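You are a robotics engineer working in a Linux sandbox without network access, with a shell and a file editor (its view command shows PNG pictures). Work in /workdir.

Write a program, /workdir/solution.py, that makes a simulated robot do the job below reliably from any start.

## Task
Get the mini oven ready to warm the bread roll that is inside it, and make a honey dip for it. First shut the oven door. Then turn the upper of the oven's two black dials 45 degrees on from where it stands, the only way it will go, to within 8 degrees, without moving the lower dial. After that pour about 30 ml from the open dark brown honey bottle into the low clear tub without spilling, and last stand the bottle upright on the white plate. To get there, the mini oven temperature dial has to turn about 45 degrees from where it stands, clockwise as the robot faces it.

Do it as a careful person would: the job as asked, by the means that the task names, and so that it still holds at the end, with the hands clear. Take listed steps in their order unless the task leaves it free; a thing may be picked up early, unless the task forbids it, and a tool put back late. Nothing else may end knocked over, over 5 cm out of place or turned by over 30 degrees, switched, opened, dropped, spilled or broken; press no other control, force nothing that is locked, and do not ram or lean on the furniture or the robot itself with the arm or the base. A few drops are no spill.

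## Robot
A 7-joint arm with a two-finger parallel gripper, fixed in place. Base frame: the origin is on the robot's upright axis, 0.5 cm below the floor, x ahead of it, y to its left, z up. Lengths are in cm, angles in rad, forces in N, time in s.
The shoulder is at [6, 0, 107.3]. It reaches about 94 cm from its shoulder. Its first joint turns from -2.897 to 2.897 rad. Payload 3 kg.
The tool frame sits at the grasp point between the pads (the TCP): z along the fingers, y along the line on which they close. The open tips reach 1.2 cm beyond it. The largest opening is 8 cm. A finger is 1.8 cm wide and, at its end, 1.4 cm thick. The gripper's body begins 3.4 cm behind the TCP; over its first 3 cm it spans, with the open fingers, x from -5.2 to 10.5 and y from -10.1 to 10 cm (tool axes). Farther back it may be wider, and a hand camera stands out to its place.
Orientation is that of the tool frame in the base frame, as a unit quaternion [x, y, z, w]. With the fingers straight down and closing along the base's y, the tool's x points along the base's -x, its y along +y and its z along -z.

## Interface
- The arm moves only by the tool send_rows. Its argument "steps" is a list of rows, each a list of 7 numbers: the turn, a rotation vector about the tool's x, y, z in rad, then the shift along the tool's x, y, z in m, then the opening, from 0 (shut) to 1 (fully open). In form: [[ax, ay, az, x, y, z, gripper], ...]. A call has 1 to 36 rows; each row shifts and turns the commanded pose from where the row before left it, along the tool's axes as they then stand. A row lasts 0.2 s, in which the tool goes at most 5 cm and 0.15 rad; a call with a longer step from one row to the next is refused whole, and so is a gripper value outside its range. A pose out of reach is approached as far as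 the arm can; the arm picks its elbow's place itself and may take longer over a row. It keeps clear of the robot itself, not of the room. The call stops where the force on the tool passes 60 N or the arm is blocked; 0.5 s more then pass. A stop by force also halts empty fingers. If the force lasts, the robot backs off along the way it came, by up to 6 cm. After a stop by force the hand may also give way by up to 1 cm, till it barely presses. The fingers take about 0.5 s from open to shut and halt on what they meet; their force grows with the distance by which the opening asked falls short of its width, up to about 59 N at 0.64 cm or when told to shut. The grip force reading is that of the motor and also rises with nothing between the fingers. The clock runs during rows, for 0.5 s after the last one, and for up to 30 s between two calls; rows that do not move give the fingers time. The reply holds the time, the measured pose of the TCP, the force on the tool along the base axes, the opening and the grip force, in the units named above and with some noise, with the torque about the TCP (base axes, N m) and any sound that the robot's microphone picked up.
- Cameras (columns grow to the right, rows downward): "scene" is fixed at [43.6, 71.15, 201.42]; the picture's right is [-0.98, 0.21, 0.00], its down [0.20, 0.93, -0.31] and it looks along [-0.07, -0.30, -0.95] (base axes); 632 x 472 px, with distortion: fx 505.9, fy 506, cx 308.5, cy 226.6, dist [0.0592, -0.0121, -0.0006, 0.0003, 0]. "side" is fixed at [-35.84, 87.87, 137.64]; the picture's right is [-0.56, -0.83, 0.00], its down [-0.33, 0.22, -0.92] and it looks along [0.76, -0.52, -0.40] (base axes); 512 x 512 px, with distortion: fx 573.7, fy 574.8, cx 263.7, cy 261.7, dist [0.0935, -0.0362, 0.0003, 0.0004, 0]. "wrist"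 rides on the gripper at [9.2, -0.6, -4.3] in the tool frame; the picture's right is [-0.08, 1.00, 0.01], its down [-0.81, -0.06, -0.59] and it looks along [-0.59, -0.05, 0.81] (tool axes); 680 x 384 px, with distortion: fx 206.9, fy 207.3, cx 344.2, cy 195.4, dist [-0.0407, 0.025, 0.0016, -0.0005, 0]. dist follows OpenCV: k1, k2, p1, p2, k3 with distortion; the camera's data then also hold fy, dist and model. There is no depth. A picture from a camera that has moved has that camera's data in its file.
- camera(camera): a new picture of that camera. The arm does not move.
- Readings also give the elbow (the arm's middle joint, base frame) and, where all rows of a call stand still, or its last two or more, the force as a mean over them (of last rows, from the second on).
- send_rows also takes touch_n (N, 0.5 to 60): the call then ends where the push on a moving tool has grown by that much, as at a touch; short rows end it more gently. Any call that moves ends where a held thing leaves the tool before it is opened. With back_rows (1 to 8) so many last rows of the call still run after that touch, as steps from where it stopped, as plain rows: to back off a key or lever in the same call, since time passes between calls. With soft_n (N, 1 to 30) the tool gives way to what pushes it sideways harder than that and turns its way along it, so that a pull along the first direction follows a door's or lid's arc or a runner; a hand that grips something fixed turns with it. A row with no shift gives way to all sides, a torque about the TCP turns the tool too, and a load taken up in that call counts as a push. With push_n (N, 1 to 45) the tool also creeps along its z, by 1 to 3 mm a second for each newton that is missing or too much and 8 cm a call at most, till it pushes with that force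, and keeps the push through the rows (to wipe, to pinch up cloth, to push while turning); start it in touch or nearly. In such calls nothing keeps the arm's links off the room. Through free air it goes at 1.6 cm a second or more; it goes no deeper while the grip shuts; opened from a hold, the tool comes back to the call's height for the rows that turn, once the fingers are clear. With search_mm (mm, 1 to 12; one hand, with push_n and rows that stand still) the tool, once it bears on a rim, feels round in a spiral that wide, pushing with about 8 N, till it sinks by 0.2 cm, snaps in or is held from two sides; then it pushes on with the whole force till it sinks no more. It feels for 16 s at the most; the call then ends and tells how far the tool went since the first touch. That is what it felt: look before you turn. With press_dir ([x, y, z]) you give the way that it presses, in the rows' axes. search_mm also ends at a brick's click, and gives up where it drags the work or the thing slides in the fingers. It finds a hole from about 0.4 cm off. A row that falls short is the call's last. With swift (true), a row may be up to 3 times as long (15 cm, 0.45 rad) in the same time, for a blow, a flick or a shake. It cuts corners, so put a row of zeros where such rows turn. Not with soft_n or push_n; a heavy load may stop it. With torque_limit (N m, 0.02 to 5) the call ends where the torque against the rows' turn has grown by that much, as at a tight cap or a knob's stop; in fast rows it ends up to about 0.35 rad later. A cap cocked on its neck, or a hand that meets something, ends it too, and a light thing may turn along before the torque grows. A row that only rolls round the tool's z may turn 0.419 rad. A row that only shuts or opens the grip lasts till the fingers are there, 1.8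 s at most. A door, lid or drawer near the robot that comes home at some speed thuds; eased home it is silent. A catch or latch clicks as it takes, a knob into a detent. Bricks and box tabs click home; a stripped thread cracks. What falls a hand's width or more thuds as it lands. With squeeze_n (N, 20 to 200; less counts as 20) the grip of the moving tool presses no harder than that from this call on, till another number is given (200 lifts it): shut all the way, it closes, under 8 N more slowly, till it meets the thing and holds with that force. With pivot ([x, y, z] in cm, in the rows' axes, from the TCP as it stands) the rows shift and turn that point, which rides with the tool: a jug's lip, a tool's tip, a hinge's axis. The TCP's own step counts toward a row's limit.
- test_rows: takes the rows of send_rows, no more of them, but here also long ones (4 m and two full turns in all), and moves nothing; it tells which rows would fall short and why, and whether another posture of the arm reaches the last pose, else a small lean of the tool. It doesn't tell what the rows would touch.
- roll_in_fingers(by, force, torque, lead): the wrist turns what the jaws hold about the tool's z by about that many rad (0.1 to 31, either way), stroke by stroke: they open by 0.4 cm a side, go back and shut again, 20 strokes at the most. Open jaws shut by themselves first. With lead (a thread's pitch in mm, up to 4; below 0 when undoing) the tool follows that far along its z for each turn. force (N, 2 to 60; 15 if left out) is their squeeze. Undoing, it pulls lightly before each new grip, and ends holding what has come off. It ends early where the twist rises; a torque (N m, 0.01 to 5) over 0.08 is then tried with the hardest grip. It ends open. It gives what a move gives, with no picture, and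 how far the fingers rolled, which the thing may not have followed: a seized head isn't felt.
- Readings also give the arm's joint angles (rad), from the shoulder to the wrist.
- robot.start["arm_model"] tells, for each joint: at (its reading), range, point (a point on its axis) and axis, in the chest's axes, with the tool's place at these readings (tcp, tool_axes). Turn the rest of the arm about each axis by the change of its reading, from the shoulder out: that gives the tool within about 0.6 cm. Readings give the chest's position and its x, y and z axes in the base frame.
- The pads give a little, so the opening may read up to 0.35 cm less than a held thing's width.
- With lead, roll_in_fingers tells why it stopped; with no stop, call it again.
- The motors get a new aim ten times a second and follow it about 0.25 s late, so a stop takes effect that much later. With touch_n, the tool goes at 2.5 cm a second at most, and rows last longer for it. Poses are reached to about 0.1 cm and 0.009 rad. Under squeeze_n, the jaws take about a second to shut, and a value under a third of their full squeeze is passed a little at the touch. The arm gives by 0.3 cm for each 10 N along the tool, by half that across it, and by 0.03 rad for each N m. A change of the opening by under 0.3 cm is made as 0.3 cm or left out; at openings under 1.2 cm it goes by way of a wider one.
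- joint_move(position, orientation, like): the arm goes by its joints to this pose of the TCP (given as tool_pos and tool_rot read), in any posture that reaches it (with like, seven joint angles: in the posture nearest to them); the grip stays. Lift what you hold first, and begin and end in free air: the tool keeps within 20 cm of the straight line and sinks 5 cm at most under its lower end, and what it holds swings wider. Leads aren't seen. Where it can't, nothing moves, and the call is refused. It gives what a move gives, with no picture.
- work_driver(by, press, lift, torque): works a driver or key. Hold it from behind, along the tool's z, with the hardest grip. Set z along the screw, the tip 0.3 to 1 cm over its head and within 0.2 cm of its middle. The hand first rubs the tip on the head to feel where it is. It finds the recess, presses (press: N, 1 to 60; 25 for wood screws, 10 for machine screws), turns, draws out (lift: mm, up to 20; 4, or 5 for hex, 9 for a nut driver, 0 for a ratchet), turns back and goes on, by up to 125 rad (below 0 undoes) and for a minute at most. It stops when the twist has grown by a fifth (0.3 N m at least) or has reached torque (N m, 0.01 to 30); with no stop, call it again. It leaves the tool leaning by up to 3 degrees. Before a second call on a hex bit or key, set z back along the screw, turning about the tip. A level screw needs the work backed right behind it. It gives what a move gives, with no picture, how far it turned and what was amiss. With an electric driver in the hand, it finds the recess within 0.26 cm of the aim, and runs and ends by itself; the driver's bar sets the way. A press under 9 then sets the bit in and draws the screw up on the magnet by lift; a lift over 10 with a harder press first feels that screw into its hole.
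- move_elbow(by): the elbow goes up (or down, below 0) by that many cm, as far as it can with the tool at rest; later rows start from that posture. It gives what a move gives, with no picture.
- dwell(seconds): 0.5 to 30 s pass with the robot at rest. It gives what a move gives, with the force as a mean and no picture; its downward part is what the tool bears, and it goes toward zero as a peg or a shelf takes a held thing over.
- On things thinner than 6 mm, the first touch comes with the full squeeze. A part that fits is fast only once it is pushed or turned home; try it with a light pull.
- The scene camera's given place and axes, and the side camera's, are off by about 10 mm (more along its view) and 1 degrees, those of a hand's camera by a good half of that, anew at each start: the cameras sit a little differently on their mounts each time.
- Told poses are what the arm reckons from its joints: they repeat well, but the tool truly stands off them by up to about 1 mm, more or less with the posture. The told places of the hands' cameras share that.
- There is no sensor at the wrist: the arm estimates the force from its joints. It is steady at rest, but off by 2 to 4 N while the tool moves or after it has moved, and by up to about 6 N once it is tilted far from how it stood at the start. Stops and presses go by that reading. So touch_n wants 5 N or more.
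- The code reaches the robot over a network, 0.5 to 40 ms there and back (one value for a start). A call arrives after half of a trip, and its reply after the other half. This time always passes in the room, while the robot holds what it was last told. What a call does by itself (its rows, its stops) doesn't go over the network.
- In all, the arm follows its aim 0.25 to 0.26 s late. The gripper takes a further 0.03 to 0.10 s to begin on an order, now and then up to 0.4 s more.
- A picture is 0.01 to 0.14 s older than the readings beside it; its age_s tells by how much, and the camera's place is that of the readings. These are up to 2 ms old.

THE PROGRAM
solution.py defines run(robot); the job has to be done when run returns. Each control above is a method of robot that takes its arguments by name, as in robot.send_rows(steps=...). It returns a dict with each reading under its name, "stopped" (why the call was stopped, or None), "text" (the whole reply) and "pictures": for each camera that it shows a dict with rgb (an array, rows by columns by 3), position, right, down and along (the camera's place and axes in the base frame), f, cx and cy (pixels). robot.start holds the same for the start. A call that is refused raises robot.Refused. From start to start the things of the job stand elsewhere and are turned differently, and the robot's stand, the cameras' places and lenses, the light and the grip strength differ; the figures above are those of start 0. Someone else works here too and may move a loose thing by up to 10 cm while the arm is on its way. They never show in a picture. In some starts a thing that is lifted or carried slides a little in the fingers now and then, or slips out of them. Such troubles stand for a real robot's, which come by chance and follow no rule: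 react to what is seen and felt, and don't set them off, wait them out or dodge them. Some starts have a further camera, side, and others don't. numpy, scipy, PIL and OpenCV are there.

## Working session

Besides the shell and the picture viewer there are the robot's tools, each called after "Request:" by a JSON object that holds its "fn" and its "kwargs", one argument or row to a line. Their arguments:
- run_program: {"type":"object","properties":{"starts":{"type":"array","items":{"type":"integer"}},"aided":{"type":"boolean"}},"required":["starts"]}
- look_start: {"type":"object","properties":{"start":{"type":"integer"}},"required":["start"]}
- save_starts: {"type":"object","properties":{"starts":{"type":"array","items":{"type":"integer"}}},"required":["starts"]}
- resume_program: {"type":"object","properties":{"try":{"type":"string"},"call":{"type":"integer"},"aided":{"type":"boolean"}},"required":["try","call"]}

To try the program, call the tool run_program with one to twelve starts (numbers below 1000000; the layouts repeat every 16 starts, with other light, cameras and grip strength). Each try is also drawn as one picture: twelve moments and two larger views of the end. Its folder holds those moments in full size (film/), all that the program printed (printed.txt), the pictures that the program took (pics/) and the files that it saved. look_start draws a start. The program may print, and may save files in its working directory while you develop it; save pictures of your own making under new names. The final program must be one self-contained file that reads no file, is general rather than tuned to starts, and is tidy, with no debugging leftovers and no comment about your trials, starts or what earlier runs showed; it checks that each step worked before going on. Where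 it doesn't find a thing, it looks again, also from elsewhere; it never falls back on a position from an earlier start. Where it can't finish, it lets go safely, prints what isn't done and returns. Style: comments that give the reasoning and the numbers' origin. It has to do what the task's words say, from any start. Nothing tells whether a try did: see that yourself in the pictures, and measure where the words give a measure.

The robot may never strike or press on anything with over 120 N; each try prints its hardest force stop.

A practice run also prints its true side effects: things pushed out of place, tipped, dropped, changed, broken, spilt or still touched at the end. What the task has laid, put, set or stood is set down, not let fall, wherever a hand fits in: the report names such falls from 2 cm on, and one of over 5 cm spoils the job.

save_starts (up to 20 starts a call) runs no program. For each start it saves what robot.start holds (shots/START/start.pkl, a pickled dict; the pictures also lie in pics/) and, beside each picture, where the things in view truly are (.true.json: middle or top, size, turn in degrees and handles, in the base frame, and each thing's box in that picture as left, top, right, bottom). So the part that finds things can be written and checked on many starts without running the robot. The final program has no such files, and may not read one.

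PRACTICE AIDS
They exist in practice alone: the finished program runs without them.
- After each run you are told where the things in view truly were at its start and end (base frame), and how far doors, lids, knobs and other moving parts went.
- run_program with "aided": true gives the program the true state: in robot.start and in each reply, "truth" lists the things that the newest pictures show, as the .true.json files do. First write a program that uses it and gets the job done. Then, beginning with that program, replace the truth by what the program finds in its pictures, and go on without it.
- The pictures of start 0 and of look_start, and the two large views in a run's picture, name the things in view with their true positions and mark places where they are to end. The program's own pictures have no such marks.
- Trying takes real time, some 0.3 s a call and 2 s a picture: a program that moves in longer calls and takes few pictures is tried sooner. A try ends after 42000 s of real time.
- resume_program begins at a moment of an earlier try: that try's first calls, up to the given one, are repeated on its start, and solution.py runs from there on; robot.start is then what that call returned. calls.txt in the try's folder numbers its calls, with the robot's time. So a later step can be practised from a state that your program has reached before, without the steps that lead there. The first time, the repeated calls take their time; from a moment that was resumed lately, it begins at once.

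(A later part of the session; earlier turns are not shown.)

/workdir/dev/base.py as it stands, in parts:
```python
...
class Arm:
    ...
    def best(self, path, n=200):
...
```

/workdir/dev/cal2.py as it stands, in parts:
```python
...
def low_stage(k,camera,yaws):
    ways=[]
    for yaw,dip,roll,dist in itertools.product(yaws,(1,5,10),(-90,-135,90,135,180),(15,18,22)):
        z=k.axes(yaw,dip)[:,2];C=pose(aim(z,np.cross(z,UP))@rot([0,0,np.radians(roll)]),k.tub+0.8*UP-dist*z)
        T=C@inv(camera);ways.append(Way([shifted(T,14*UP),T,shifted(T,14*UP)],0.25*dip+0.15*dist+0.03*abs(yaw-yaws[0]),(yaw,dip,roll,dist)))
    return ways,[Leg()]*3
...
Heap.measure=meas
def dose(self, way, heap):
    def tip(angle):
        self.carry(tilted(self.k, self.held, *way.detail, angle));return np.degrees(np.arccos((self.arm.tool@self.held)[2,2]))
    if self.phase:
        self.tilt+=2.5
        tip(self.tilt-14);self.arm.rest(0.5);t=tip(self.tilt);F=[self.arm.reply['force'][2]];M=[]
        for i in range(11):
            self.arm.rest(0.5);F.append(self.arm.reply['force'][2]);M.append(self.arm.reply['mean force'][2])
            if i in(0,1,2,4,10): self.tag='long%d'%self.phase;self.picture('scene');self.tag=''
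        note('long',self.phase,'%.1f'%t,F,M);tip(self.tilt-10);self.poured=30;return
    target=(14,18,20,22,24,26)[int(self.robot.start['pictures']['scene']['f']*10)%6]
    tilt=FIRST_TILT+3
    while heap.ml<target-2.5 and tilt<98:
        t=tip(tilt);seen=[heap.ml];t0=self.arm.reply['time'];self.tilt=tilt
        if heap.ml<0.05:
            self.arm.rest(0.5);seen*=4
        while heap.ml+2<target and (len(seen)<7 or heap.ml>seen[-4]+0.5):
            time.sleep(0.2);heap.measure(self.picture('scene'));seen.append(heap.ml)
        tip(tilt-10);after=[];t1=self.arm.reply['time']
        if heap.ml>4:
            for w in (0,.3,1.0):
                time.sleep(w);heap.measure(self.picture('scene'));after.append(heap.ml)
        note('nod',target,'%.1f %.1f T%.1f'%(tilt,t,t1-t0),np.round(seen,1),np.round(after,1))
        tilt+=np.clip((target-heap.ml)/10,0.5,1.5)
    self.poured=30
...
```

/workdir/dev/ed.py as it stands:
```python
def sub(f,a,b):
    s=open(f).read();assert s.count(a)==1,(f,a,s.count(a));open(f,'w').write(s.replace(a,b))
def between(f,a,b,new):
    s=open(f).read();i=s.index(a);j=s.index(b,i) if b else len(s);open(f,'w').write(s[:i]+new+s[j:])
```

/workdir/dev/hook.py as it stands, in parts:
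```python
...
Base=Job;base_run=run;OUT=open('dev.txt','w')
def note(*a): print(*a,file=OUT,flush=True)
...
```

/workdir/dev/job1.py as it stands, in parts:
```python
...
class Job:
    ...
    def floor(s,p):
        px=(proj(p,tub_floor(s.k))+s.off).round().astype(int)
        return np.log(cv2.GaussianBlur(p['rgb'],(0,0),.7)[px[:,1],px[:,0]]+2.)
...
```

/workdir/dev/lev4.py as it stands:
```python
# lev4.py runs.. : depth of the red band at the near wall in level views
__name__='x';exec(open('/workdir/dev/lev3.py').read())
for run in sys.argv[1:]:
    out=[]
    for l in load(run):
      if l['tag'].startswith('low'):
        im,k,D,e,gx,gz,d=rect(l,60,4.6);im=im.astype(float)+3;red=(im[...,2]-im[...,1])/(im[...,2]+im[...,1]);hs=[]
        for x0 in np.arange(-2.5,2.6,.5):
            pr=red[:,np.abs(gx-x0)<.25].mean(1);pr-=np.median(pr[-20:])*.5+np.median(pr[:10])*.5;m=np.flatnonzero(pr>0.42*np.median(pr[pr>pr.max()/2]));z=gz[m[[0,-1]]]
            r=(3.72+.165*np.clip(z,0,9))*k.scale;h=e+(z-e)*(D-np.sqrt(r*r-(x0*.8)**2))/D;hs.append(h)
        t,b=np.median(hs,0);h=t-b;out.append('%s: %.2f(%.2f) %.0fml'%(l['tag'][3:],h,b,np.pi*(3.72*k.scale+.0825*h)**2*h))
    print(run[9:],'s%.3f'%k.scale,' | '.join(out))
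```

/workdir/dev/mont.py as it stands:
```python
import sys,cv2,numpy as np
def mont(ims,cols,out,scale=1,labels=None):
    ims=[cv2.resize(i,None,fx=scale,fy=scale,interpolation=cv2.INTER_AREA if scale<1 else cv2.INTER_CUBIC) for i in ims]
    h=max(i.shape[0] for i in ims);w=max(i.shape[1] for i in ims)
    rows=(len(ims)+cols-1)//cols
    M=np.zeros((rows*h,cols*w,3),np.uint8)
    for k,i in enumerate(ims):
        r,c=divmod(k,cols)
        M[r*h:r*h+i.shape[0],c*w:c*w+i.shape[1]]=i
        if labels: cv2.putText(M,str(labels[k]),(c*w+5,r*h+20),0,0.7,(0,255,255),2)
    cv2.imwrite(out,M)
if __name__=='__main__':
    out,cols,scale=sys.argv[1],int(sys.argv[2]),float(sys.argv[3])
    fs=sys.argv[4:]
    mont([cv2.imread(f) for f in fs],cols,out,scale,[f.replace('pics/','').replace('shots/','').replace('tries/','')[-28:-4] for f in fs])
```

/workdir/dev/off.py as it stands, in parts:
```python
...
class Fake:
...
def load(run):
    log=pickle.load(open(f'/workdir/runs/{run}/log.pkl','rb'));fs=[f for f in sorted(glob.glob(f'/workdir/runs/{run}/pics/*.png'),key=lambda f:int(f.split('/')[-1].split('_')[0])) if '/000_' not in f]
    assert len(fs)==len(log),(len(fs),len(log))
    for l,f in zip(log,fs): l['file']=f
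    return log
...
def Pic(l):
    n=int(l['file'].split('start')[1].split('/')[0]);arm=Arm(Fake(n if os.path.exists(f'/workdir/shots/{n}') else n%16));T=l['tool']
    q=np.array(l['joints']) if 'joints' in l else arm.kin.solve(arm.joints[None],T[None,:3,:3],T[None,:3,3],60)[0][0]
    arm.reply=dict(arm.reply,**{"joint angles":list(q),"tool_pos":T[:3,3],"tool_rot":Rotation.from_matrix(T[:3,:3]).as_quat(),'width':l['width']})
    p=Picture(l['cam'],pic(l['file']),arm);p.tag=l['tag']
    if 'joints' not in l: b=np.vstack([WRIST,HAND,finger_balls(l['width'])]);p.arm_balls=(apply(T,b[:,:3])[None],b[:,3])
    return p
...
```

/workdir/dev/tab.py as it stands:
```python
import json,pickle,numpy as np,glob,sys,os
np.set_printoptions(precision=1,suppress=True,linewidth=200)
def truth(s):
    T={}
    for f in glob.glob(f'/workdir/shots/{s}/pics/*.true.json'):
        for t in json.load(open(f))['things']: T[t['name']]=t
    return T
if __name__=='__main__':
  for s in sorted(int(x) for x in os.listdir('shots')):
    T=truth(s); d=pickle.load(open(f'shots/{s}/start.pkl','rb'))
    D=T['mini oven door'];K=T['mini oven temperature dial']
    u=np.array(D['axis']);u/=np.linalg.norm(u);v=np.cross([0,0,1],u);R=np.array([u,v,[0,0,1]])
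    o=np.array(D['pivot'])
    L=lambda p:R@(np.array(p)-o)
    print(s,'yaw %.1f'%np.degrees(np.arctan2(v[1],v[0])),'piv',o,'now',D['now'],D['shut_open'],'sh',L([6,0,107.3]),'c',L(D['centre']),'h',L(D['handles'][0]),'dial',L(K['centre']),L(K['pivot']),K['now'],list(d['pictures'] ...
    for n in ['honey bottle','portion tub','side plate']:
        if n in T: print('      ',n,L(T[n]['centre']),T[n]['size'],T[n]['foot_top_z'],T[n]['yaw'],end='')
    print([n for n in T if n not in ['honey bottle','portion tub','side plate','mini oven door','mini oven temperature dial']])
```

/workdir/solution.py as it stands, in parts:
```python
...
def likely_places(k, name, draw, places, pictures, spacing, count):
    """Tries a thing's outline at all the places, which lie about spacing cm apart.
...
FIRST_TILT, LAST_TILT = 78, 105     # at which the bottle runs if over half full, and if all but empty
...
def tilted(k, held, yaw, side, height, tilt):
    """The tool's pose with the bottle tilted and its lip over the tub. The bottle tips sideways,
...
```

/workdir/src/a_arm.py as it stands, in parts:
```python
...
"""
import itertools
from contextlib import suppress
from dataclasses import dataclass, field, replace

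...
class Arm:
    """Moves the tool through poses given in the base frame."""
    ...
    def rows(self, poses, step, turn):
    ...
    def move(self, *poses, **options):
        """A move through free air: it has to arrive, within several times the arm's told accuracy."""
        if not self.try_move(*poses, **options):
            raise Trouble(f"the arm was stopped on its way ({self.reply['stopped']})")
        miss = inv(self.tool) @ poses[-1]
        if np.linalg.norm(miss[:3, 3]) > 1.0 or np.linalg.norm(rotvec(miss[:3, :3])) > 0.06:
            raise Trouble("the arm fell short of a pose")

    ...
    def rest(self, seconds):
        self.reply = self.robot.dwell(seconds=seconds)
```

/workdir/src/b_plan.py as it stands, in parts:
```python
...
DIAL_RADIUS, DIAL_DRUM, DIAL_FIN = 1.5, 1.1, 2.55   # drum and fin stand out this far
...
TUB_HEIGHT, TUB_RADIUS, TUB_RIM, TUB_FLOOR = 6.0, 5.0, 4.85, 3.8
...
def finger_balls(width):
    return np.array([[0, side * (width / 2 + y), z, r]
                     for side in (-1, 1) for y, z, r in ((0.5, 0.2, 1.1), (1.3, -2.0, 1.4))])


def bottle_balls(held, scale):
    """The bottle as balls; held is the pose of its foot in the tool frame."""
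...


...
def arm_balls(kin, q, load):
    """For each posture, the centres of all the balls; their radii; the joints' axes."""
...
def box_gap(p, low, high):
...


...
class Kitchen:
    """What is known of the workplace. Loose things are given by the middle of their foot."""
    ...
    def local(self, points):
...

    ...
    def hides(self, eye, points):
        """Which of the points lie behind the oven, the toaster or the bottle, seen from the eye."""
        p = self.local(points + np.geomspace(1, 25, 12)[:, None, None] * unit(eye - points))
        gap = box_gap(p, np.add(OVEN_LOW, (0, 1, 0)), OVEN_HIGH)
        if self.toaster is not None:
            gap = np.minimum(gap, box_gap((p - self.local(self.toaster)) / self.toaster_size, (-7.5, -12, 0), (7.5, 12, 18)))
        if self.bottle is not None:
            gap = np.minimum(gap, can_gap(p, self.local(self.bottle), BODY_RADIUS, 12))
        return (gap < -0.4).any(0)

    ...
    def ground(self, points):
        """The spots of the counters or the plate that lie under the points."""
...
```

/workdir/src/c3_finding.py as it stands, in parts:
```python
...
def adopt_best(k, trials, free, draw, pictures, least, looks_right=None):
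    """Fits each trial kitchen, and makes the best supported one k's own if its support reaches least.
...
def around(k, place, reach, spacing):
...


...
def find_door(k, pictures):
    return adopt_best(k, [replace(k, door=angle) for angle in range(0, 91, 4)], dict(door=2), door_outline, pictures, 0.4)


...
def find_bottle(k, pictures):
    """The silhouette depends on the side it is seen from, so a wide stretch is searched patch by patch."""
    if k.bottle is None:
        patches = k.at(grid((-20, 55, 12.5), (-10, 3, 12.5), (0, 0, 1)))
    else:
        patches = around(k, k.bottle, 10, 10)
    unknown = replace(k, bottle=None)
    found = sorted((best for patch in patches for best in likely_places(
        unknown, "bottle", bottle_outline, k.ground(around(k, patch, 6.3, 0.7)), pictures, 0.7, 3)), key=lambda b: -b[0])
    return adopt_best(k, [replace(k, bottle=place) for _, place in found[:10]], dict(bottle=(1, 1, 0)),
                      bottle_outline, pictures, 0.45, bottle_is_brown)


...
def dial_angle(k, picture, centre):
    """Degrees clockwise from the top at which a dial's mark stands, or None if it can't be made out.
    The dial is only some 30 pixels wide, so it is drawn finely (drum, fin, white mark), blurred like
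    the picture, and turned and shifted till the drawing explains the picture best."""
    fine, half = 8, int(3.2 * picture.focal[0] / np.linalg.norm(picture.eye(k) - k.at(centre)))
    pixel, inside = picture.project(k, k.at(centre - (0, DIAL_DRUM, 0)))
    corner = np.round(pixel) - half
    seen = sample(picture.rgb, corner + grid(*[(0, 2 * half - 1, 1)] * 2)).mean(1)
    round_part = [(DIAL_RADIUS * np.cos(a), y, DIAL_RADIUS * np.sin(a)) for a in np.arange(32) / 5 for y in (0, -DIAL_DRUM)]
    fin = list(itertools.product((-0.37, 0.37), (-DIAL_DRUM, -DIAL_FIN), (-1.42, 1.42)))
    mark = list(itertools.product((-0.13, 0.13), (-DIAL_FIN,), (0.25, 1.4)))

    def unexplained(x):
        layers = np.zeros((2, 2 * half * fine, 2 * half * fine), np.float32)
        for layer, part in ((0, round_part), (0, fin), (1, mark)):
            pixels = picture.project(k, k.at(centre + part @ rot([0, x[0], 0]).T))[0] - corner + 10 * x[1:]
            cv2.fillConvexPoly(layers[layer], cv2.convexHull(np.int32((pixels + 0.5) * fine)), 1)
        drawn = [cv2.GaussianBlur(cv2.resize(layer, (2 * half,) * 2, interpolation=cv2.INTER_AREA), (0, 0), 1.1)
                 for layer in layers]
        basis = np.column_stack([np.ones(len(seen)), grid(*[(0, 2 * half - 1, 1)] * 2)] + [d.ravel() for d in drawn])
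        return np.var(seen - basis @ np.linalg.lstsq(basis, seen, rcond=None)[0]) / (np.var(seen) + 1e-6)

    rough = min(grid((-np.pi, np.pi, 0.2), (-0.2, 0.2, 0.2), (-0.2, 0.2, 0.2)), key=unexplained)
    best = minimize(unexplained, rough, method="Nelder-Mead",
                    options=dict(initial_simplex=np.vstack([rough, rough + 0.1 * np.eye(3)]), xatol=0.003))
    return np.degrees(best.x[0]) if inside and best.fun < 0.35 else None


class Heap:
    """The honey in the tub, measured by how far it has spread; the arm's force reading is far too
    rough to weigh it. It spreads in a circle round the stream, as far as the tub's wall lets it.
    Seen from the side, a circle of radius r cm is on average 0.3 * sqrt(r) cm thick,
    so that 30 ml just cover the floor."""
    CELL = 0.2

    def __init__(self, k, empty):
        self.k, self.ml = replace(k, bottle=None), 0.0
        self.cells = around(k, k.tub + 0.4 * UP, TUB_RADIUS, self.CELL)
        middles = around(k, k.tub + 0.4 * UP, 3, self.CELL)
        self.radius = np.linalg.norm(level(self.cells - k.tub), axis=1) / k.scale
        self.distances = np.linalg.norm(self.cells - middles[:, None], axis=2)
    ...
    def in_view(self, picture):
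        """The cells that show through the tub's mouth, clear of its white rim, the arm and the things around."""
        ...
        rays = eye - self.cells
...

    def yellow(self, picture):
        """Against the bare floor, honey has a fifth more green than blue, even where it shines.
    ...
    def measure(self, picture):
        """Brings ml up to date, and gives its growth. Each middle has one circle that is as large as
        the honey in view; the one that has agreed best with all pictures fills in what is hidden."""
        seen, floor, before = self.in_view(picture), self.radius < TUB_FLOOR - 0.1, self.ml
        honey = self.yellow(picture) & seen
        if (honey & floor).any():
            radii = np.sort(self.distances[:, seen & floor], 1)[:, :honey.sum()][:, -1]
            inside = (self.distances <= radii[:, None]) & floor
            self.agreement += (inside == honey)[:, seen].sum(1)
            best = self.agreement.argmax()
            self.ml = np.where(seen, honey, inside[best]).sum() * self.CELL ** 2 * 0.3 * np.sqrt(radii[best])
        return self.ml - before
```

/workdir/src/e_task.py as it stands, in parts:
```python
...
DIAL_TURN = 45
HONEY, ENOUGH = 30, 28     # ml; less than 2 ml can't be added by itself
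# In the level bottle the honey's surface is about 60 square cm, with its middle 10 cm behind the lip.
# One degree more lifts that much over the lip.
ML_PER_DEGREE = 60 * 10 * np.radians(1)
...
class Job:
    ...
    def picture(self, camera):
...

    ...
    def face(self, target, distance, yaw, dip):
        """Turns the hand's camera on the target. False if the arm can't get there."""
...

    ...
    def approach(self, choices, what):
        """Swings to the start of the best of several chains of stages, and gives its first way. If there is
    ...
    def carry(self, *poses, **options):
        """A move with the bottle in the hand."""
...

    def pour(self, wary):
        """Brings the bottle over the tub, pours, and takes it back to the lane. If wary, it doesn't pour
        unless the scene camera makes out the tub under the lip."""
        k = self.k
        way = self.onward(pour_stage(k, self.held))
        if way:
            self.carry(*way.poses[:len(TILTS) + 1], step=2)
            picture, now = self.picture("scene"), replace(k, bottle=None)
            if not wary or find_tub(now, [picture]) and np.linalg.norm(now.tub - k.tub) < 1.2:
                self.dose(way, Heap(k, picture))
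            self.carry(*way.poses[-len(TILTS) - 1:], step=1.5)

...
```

View /workdir/viz/b.png

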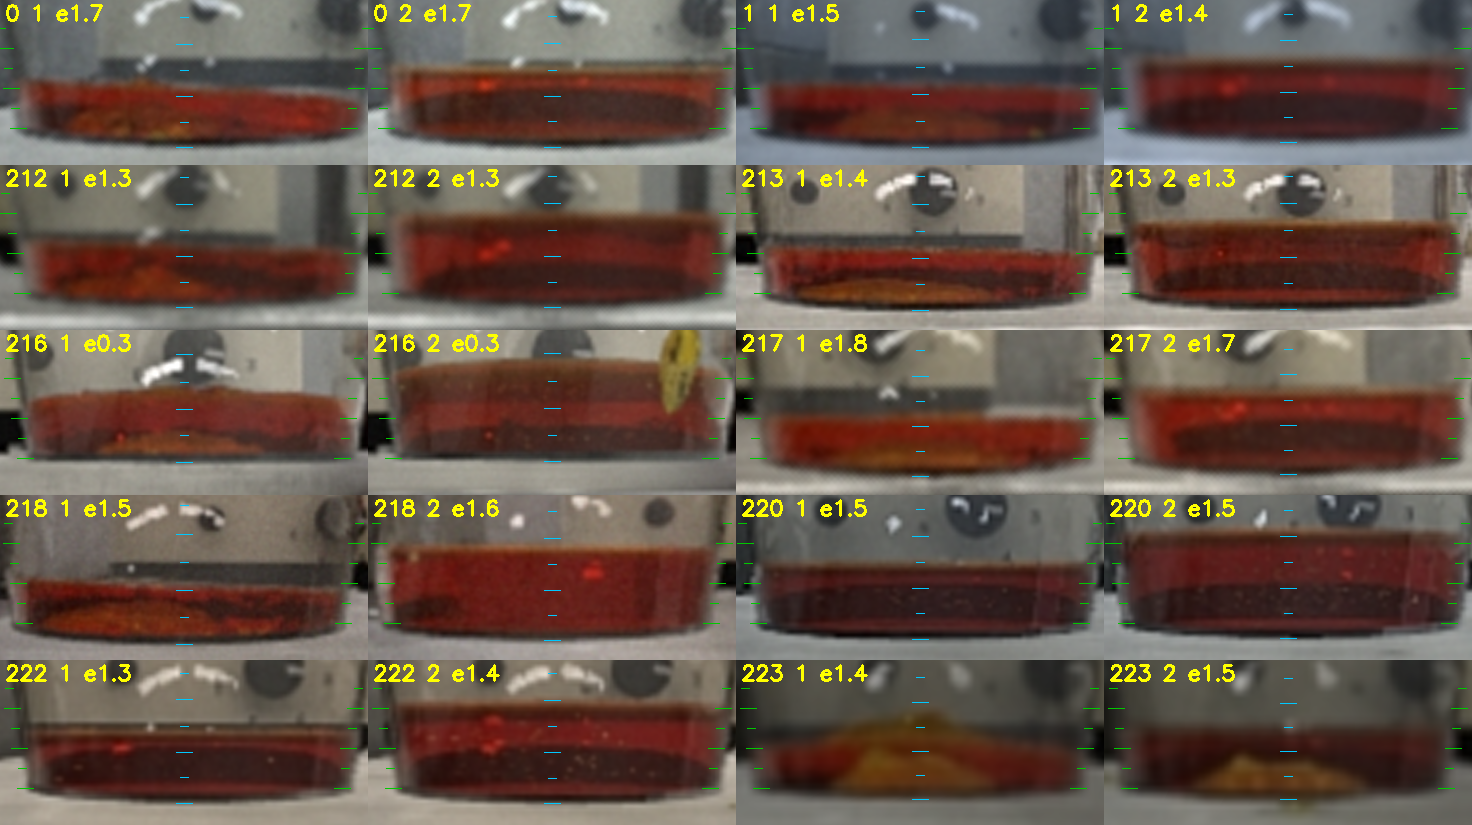

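```bash
cd /workdir
cat > dev/h6.py <<'E'
exec(open('/workdir/dev/off.py').read())
T={0:17.5,218:20.5,213:22.5,217:24,1:25,212:29,216:30,220:33,222:38,223:22}
def PicL(l):
    p=Pic(l);arm=Arm(Fake(0));p.arm_balls=arm_balls(arm.kin,l['joints'],np.vstack([finger_balls(l['width']),bottle_balls(l['held'],l['k']['scale'])]))[:2];return p
R={}
for n in T:
    L=load('020_start%d'%n);I=[i for i,l in enumerate(L) if l['tag'].startswith('dose')];k=Kitchen(**L[I[0]]['k']);h=Heap(k,PicL(L[I[0]-1]));rows=[]
    for i in I:
        if L[i]['tag'].endswith(' 0.0'): continue
        p=PicL(L[i]);h.measure(p);seen,floor=h.in_view(p),h.radius<TUB_FLOOR-.1;honey=h.yellow(p)&seen
        if not honey.any(): continue
        b=h.agreement.argmax();d=h.distances[b];r=np.sort(d[seen&floor])[:honey.sum()][-1];m=np.where(seen,honey,(d<=r)&floor);ins=(d<=r)&floor
        rows.append((L[i]['time'],h.ml,m.sum()*.04,r,h.radius[d.argmin()],m.sum()*.04*np.sqrt(r-d[ins]).mean()*.3*15/8,ins.sum()/floor.sum(),(seen&floor).sum()/floor.sum()))
    R[n]=np.array(rows);print(n,T[n],R[n][-1,1:],'ratio %.2f %.2f'%(T[n]/R[n][-1,1],T[n]/R[n][-1,5]))
pickle.dump(R,open('/tmp/h6.pkl','wb'))
for c in (1,5):
    D=np.array([(a[i,c],(a[i+1,c]-a[i-1,c])/2) for a in R.values() for i in range(2,len(a)-2) if a[i-2,0]==a[i+2,0] and (np.diff(a[i-2:i+3,1])>.4).all()])
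    print(c,[(lo,round(float(np.median(D[(D[:,0]>=lo)&(D[:,0]<lo+5),1])),2)) for lo in range(0,25,5)])
E
python3 dev/h6.py
```

```text
0 17.5 [16.31 30.24  3.23  1.1  17.03  0.66  0.93] ratio 1.07 1.03
218 20.5 [18.39 32.28  3.61  1.29 20.17  0.77  0.91] ratio 1.11 1.02
213 22.5 [23.09 39.24  3.85  0.64 25.18  0.94  0.84] ratio 0.97 0.89
217 24 [22.45 38.28  3.82  0.82 24.57  0.88  0.91] ratio 1.07 0.98
1 25 [31.4  48.24  4.71  1.01 37.68  1.    0.76] ratio 0.80 0.66
212 29 [25.63 41.16  4.31  1.07 29.37  0.94  0.97] ratio 1.13 0.99
216 30 [28.73 43.64  4.82  1.22 34.92  1.    0.73] ratio 1.04 0.86
220 33 [29.54 40.52  5.91  2.85 34.42  0.93  0.94] ratio 1.12 0.96
222 38 [30.35 46.    4.84  1.24 36.94  1.    0.77] ratio 1.25 1.03
223 22 [19.78 35.28  3.49  0.64 20.81  0.85  0.94] ratio 1.11 1.06
1 [(0, 1.25), (5, 1.5), (10, 1.66), (15, 1.3), (20, 1.47)]
5 [(0, 1.36), (5, 1.5), (10, 1.83), (15, 1.75), (20, 1.66)]
```

```bash
cd /workdir && cat > /tmp/e.py <<'E'
exec(open('dev/ed.py').read())
sub('src/a_arm.py','import itertools\n','import itertools\nimport time\n')
f='src/c3_finding.py'
sub(f,'''    Seen from the side, a circle of radius r cm is on average 0.3 * sqrt(r) cm thick,
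    so that 30 ml just cover the floor."""''','''    Seen from the side, it is 0.55 * sqrt(d) cm thick at d cm inside that circle,
    so that 30 ml all but cover the floor."""''')
sub(f,'"""Brings ml up to date, and gives its growth. Each middle has one circle that is as large as\n        the honey in view;','"""Gives the honey\'s amount in ml. Each middle has one circle that is as large as the\n        honey in view;')
sub(f,'seen, floor, before = self.in_view(picture), self.radius < TUB_FLOOR - 0.1, self.ml','seen, floor = self.in_view(picture), self.radius < TUB_FLOOR - 0.1')
sub(f,'''            self.ml = np.where(seen, honey, inside[best]).sum() * self.CELL ** 2 * 0.3 * np.sqrt(radii[best])
        return self.ml - before''','''            thickness = 0.55 * np.sqrt(radii[best] - self.distances[best, inside[best]]).mean()
            self.ml = np.where(seen, honey, inside[best]).sum() * self.CELL ** 2 * thickness
        return self.ml''')
sub(f,'''    return adopt_best(k, [replace(k, door=angle) for angle in range(0, 91, 4)], dict(door=2), door_outline, pictures, 0.4)
''','''    trials = [replace(k, door=angle) for angle in range(0, 91, 4)]
    return adopt_best(k, trials, dict(door=2), door_outline, pictures, 0.4)
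''')
sub(f,'''    unknown = replace(k, bottle=None)
    found = sorted((best for patch in patches for best in likely_places(
        unknown, "bottle", bottle_outline, k.ground(around(k, patch, 6.3, 0.7)), pictures, 0.7, 3)), key=lambda b: -b[0])
''','''    unknown, found = replace(k, bottle=None), []
    for patch in patches:
        places = k.ground(around(k, patch, 6.3, 0.7))
        found += likely_places(unknown, "bottle", bottle_outline, places, pictures, 0.7, 3)
    found.sort(key=lambda best: -best[0])
''')
sub(f,'''    round_part = [(DIAL_RADIUS * np.cos(a), y, DIAL_RADIUS * np.sin(a)) for a in np.arange(32) / 5 for y in (0, -DIAL_DRUM)]
''','''    round_part = [(DIAL_RADIUS * np.cos(a), y, DIAL_RADIUS * np.sin(a))
                  for a in np.arange(32) / 5 for y in (0, -DIAL_DRUM)]
''')
sub('src/b_plan.py','''            gap = np.minimum(gap, box_gap((p - self.local(self.toaster)) / self.toaster_size, (-7.5, -12, 0), (7.5, 12, 18)))
''','''            on_toaster = (p - self.local(self.toaster)) / self.toaster_size
            gap = np.minimum(gap, box_gap(on_toaster, (-7.5, -12, 0), (7.5, 12, 18)))
''')
f='src/e_task.py'
between(f,'HONEY, ENOUGH = 30, 28','# In the level bottle','''HONEY = 30
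AFTERFLOW = 7.5     # ml that still come after the order to tip back: 0.7 s of the stream, and a last drip
ENOUGH = HONEY - AFTERFLOW / 2      # from here on, pouring once more would end farther off
''')
between(f,'    def dose(self, way, heap):','    def pour(self, wary):','''    def watch_flow(self, heap):
        """Looks four times a second, which is every 2 ml, till the heap stops growing or the afterflow
        will make up the rest. The honey needs about a second to get to the floor."""
        amounts = [heap.ml]
        self.arm.rest(0.5)
        while len(amounts) < 5 or amounts[-1] > amounts[-4] + 0.5:
            amounts.append(heap.measure(self.picture("scene")))
            if amounts[-1] > max(HONEY - AFTERFLOW, amounts[0] + 1):
                return
            time.sleep(0.2)

    def dose(self, way, heap):
        """Honey that is tilted slowly hangs back and then comes all at once. So the bottle nods: it tips
        briskly, a little farther each time, and tips back when the flow ends or the tub has enough.
        If the honey has run well and two nods then show no more, it isn't poured on blindly."""
        tilt, idle, self.poured = FIRST_TILT, 0, 0.0
        while self.poured < ENOUGH and tilt < LAST_TILT and idle < 2:
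            self.carry(tilted(self.k, self.held, *way.detail, tilt))
            self.watch_flow(heap)
            self.carry(tilted(self.k, self.held, *way.detail, tilt - 10))
            if heap.ml:
                self.arm.rest(1.5)      # for the last drip
                heap.measure(self.picture("scene"))
            idle += HONEY / 3 < heap.ml < self.poured + 0.5
            self.poured = heap.ml
            tilt += np.clip((HONEY - self.poured) / ML_PER_DEGREE, 0.5, 1.5)    # the arm is true to 0.5 degrees

''')
E
python3 /tmp/e.py; cat src/*.py > dev/final_021.py; python3 - <<'E'
s=open('/workdir/dev/cal2.py').read()
open('/workdir/dev/ends2.py','w').write(s[:s.index('def dose(')]+'''
def watch_flow(s,h):
    n=len(s.log);m=h.ml;Base.watch_flow(s,h);note('nod',s.log[-1]['tag'].split()[1],'%.1f:'%m,*[l['tag'].split()[2] for l in s.log[n:]])
Job.watch_flow=watch_flow
def stand(s):
    print('ml %.1f'%s.poured)
    s.face(s.k.tub,22,-10,75);s.tag='top0';s.picture('wrist');s.picture('scene');s.tag='low0'
    for yaws in ((0,15,-15,30,-30),(-55,-70,-40),(55,70,40)):
        try: w=s.approach([[low_stage(s.k,s.camera,yaws)]],'tub')
        except Trouble: continue
        s.arm.move(w.poses[1],step=2);s.picture('wrist');s.arm.move(w.poses[2])
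Job.stand_on_plate=stand
Job.turn_dial=lambda s:None
''')
E
cat src/*.py dev/hook.py dev/ends2.py > solution.py; python3 -c "import solution"; awk 'length>120' dev/final_021.py | wc -l; grep -n "dose\|Heap" dev/dry.py | cut -c1-160
```

```text
0
35:class Heap:
39:        b=h.ml;h.ml=max(b,12*(np.degrees(np.arccos((J.arm.tool@J.held)[2,2]))-86));Heap.vis=in_sight(*arm_balls(J.arm.kin,J.arm.joints,bottle_balls(J.held,1)
68:    a=a.split(':');ACT=[a[1:]] if a[1:] else [];RB=Dry(int(a[0]));t=time.time();print(':'.join(a),end=' ');run(RB);print('vis %.2f'%Heap.vis,'%.0fs'%(time.ti
```

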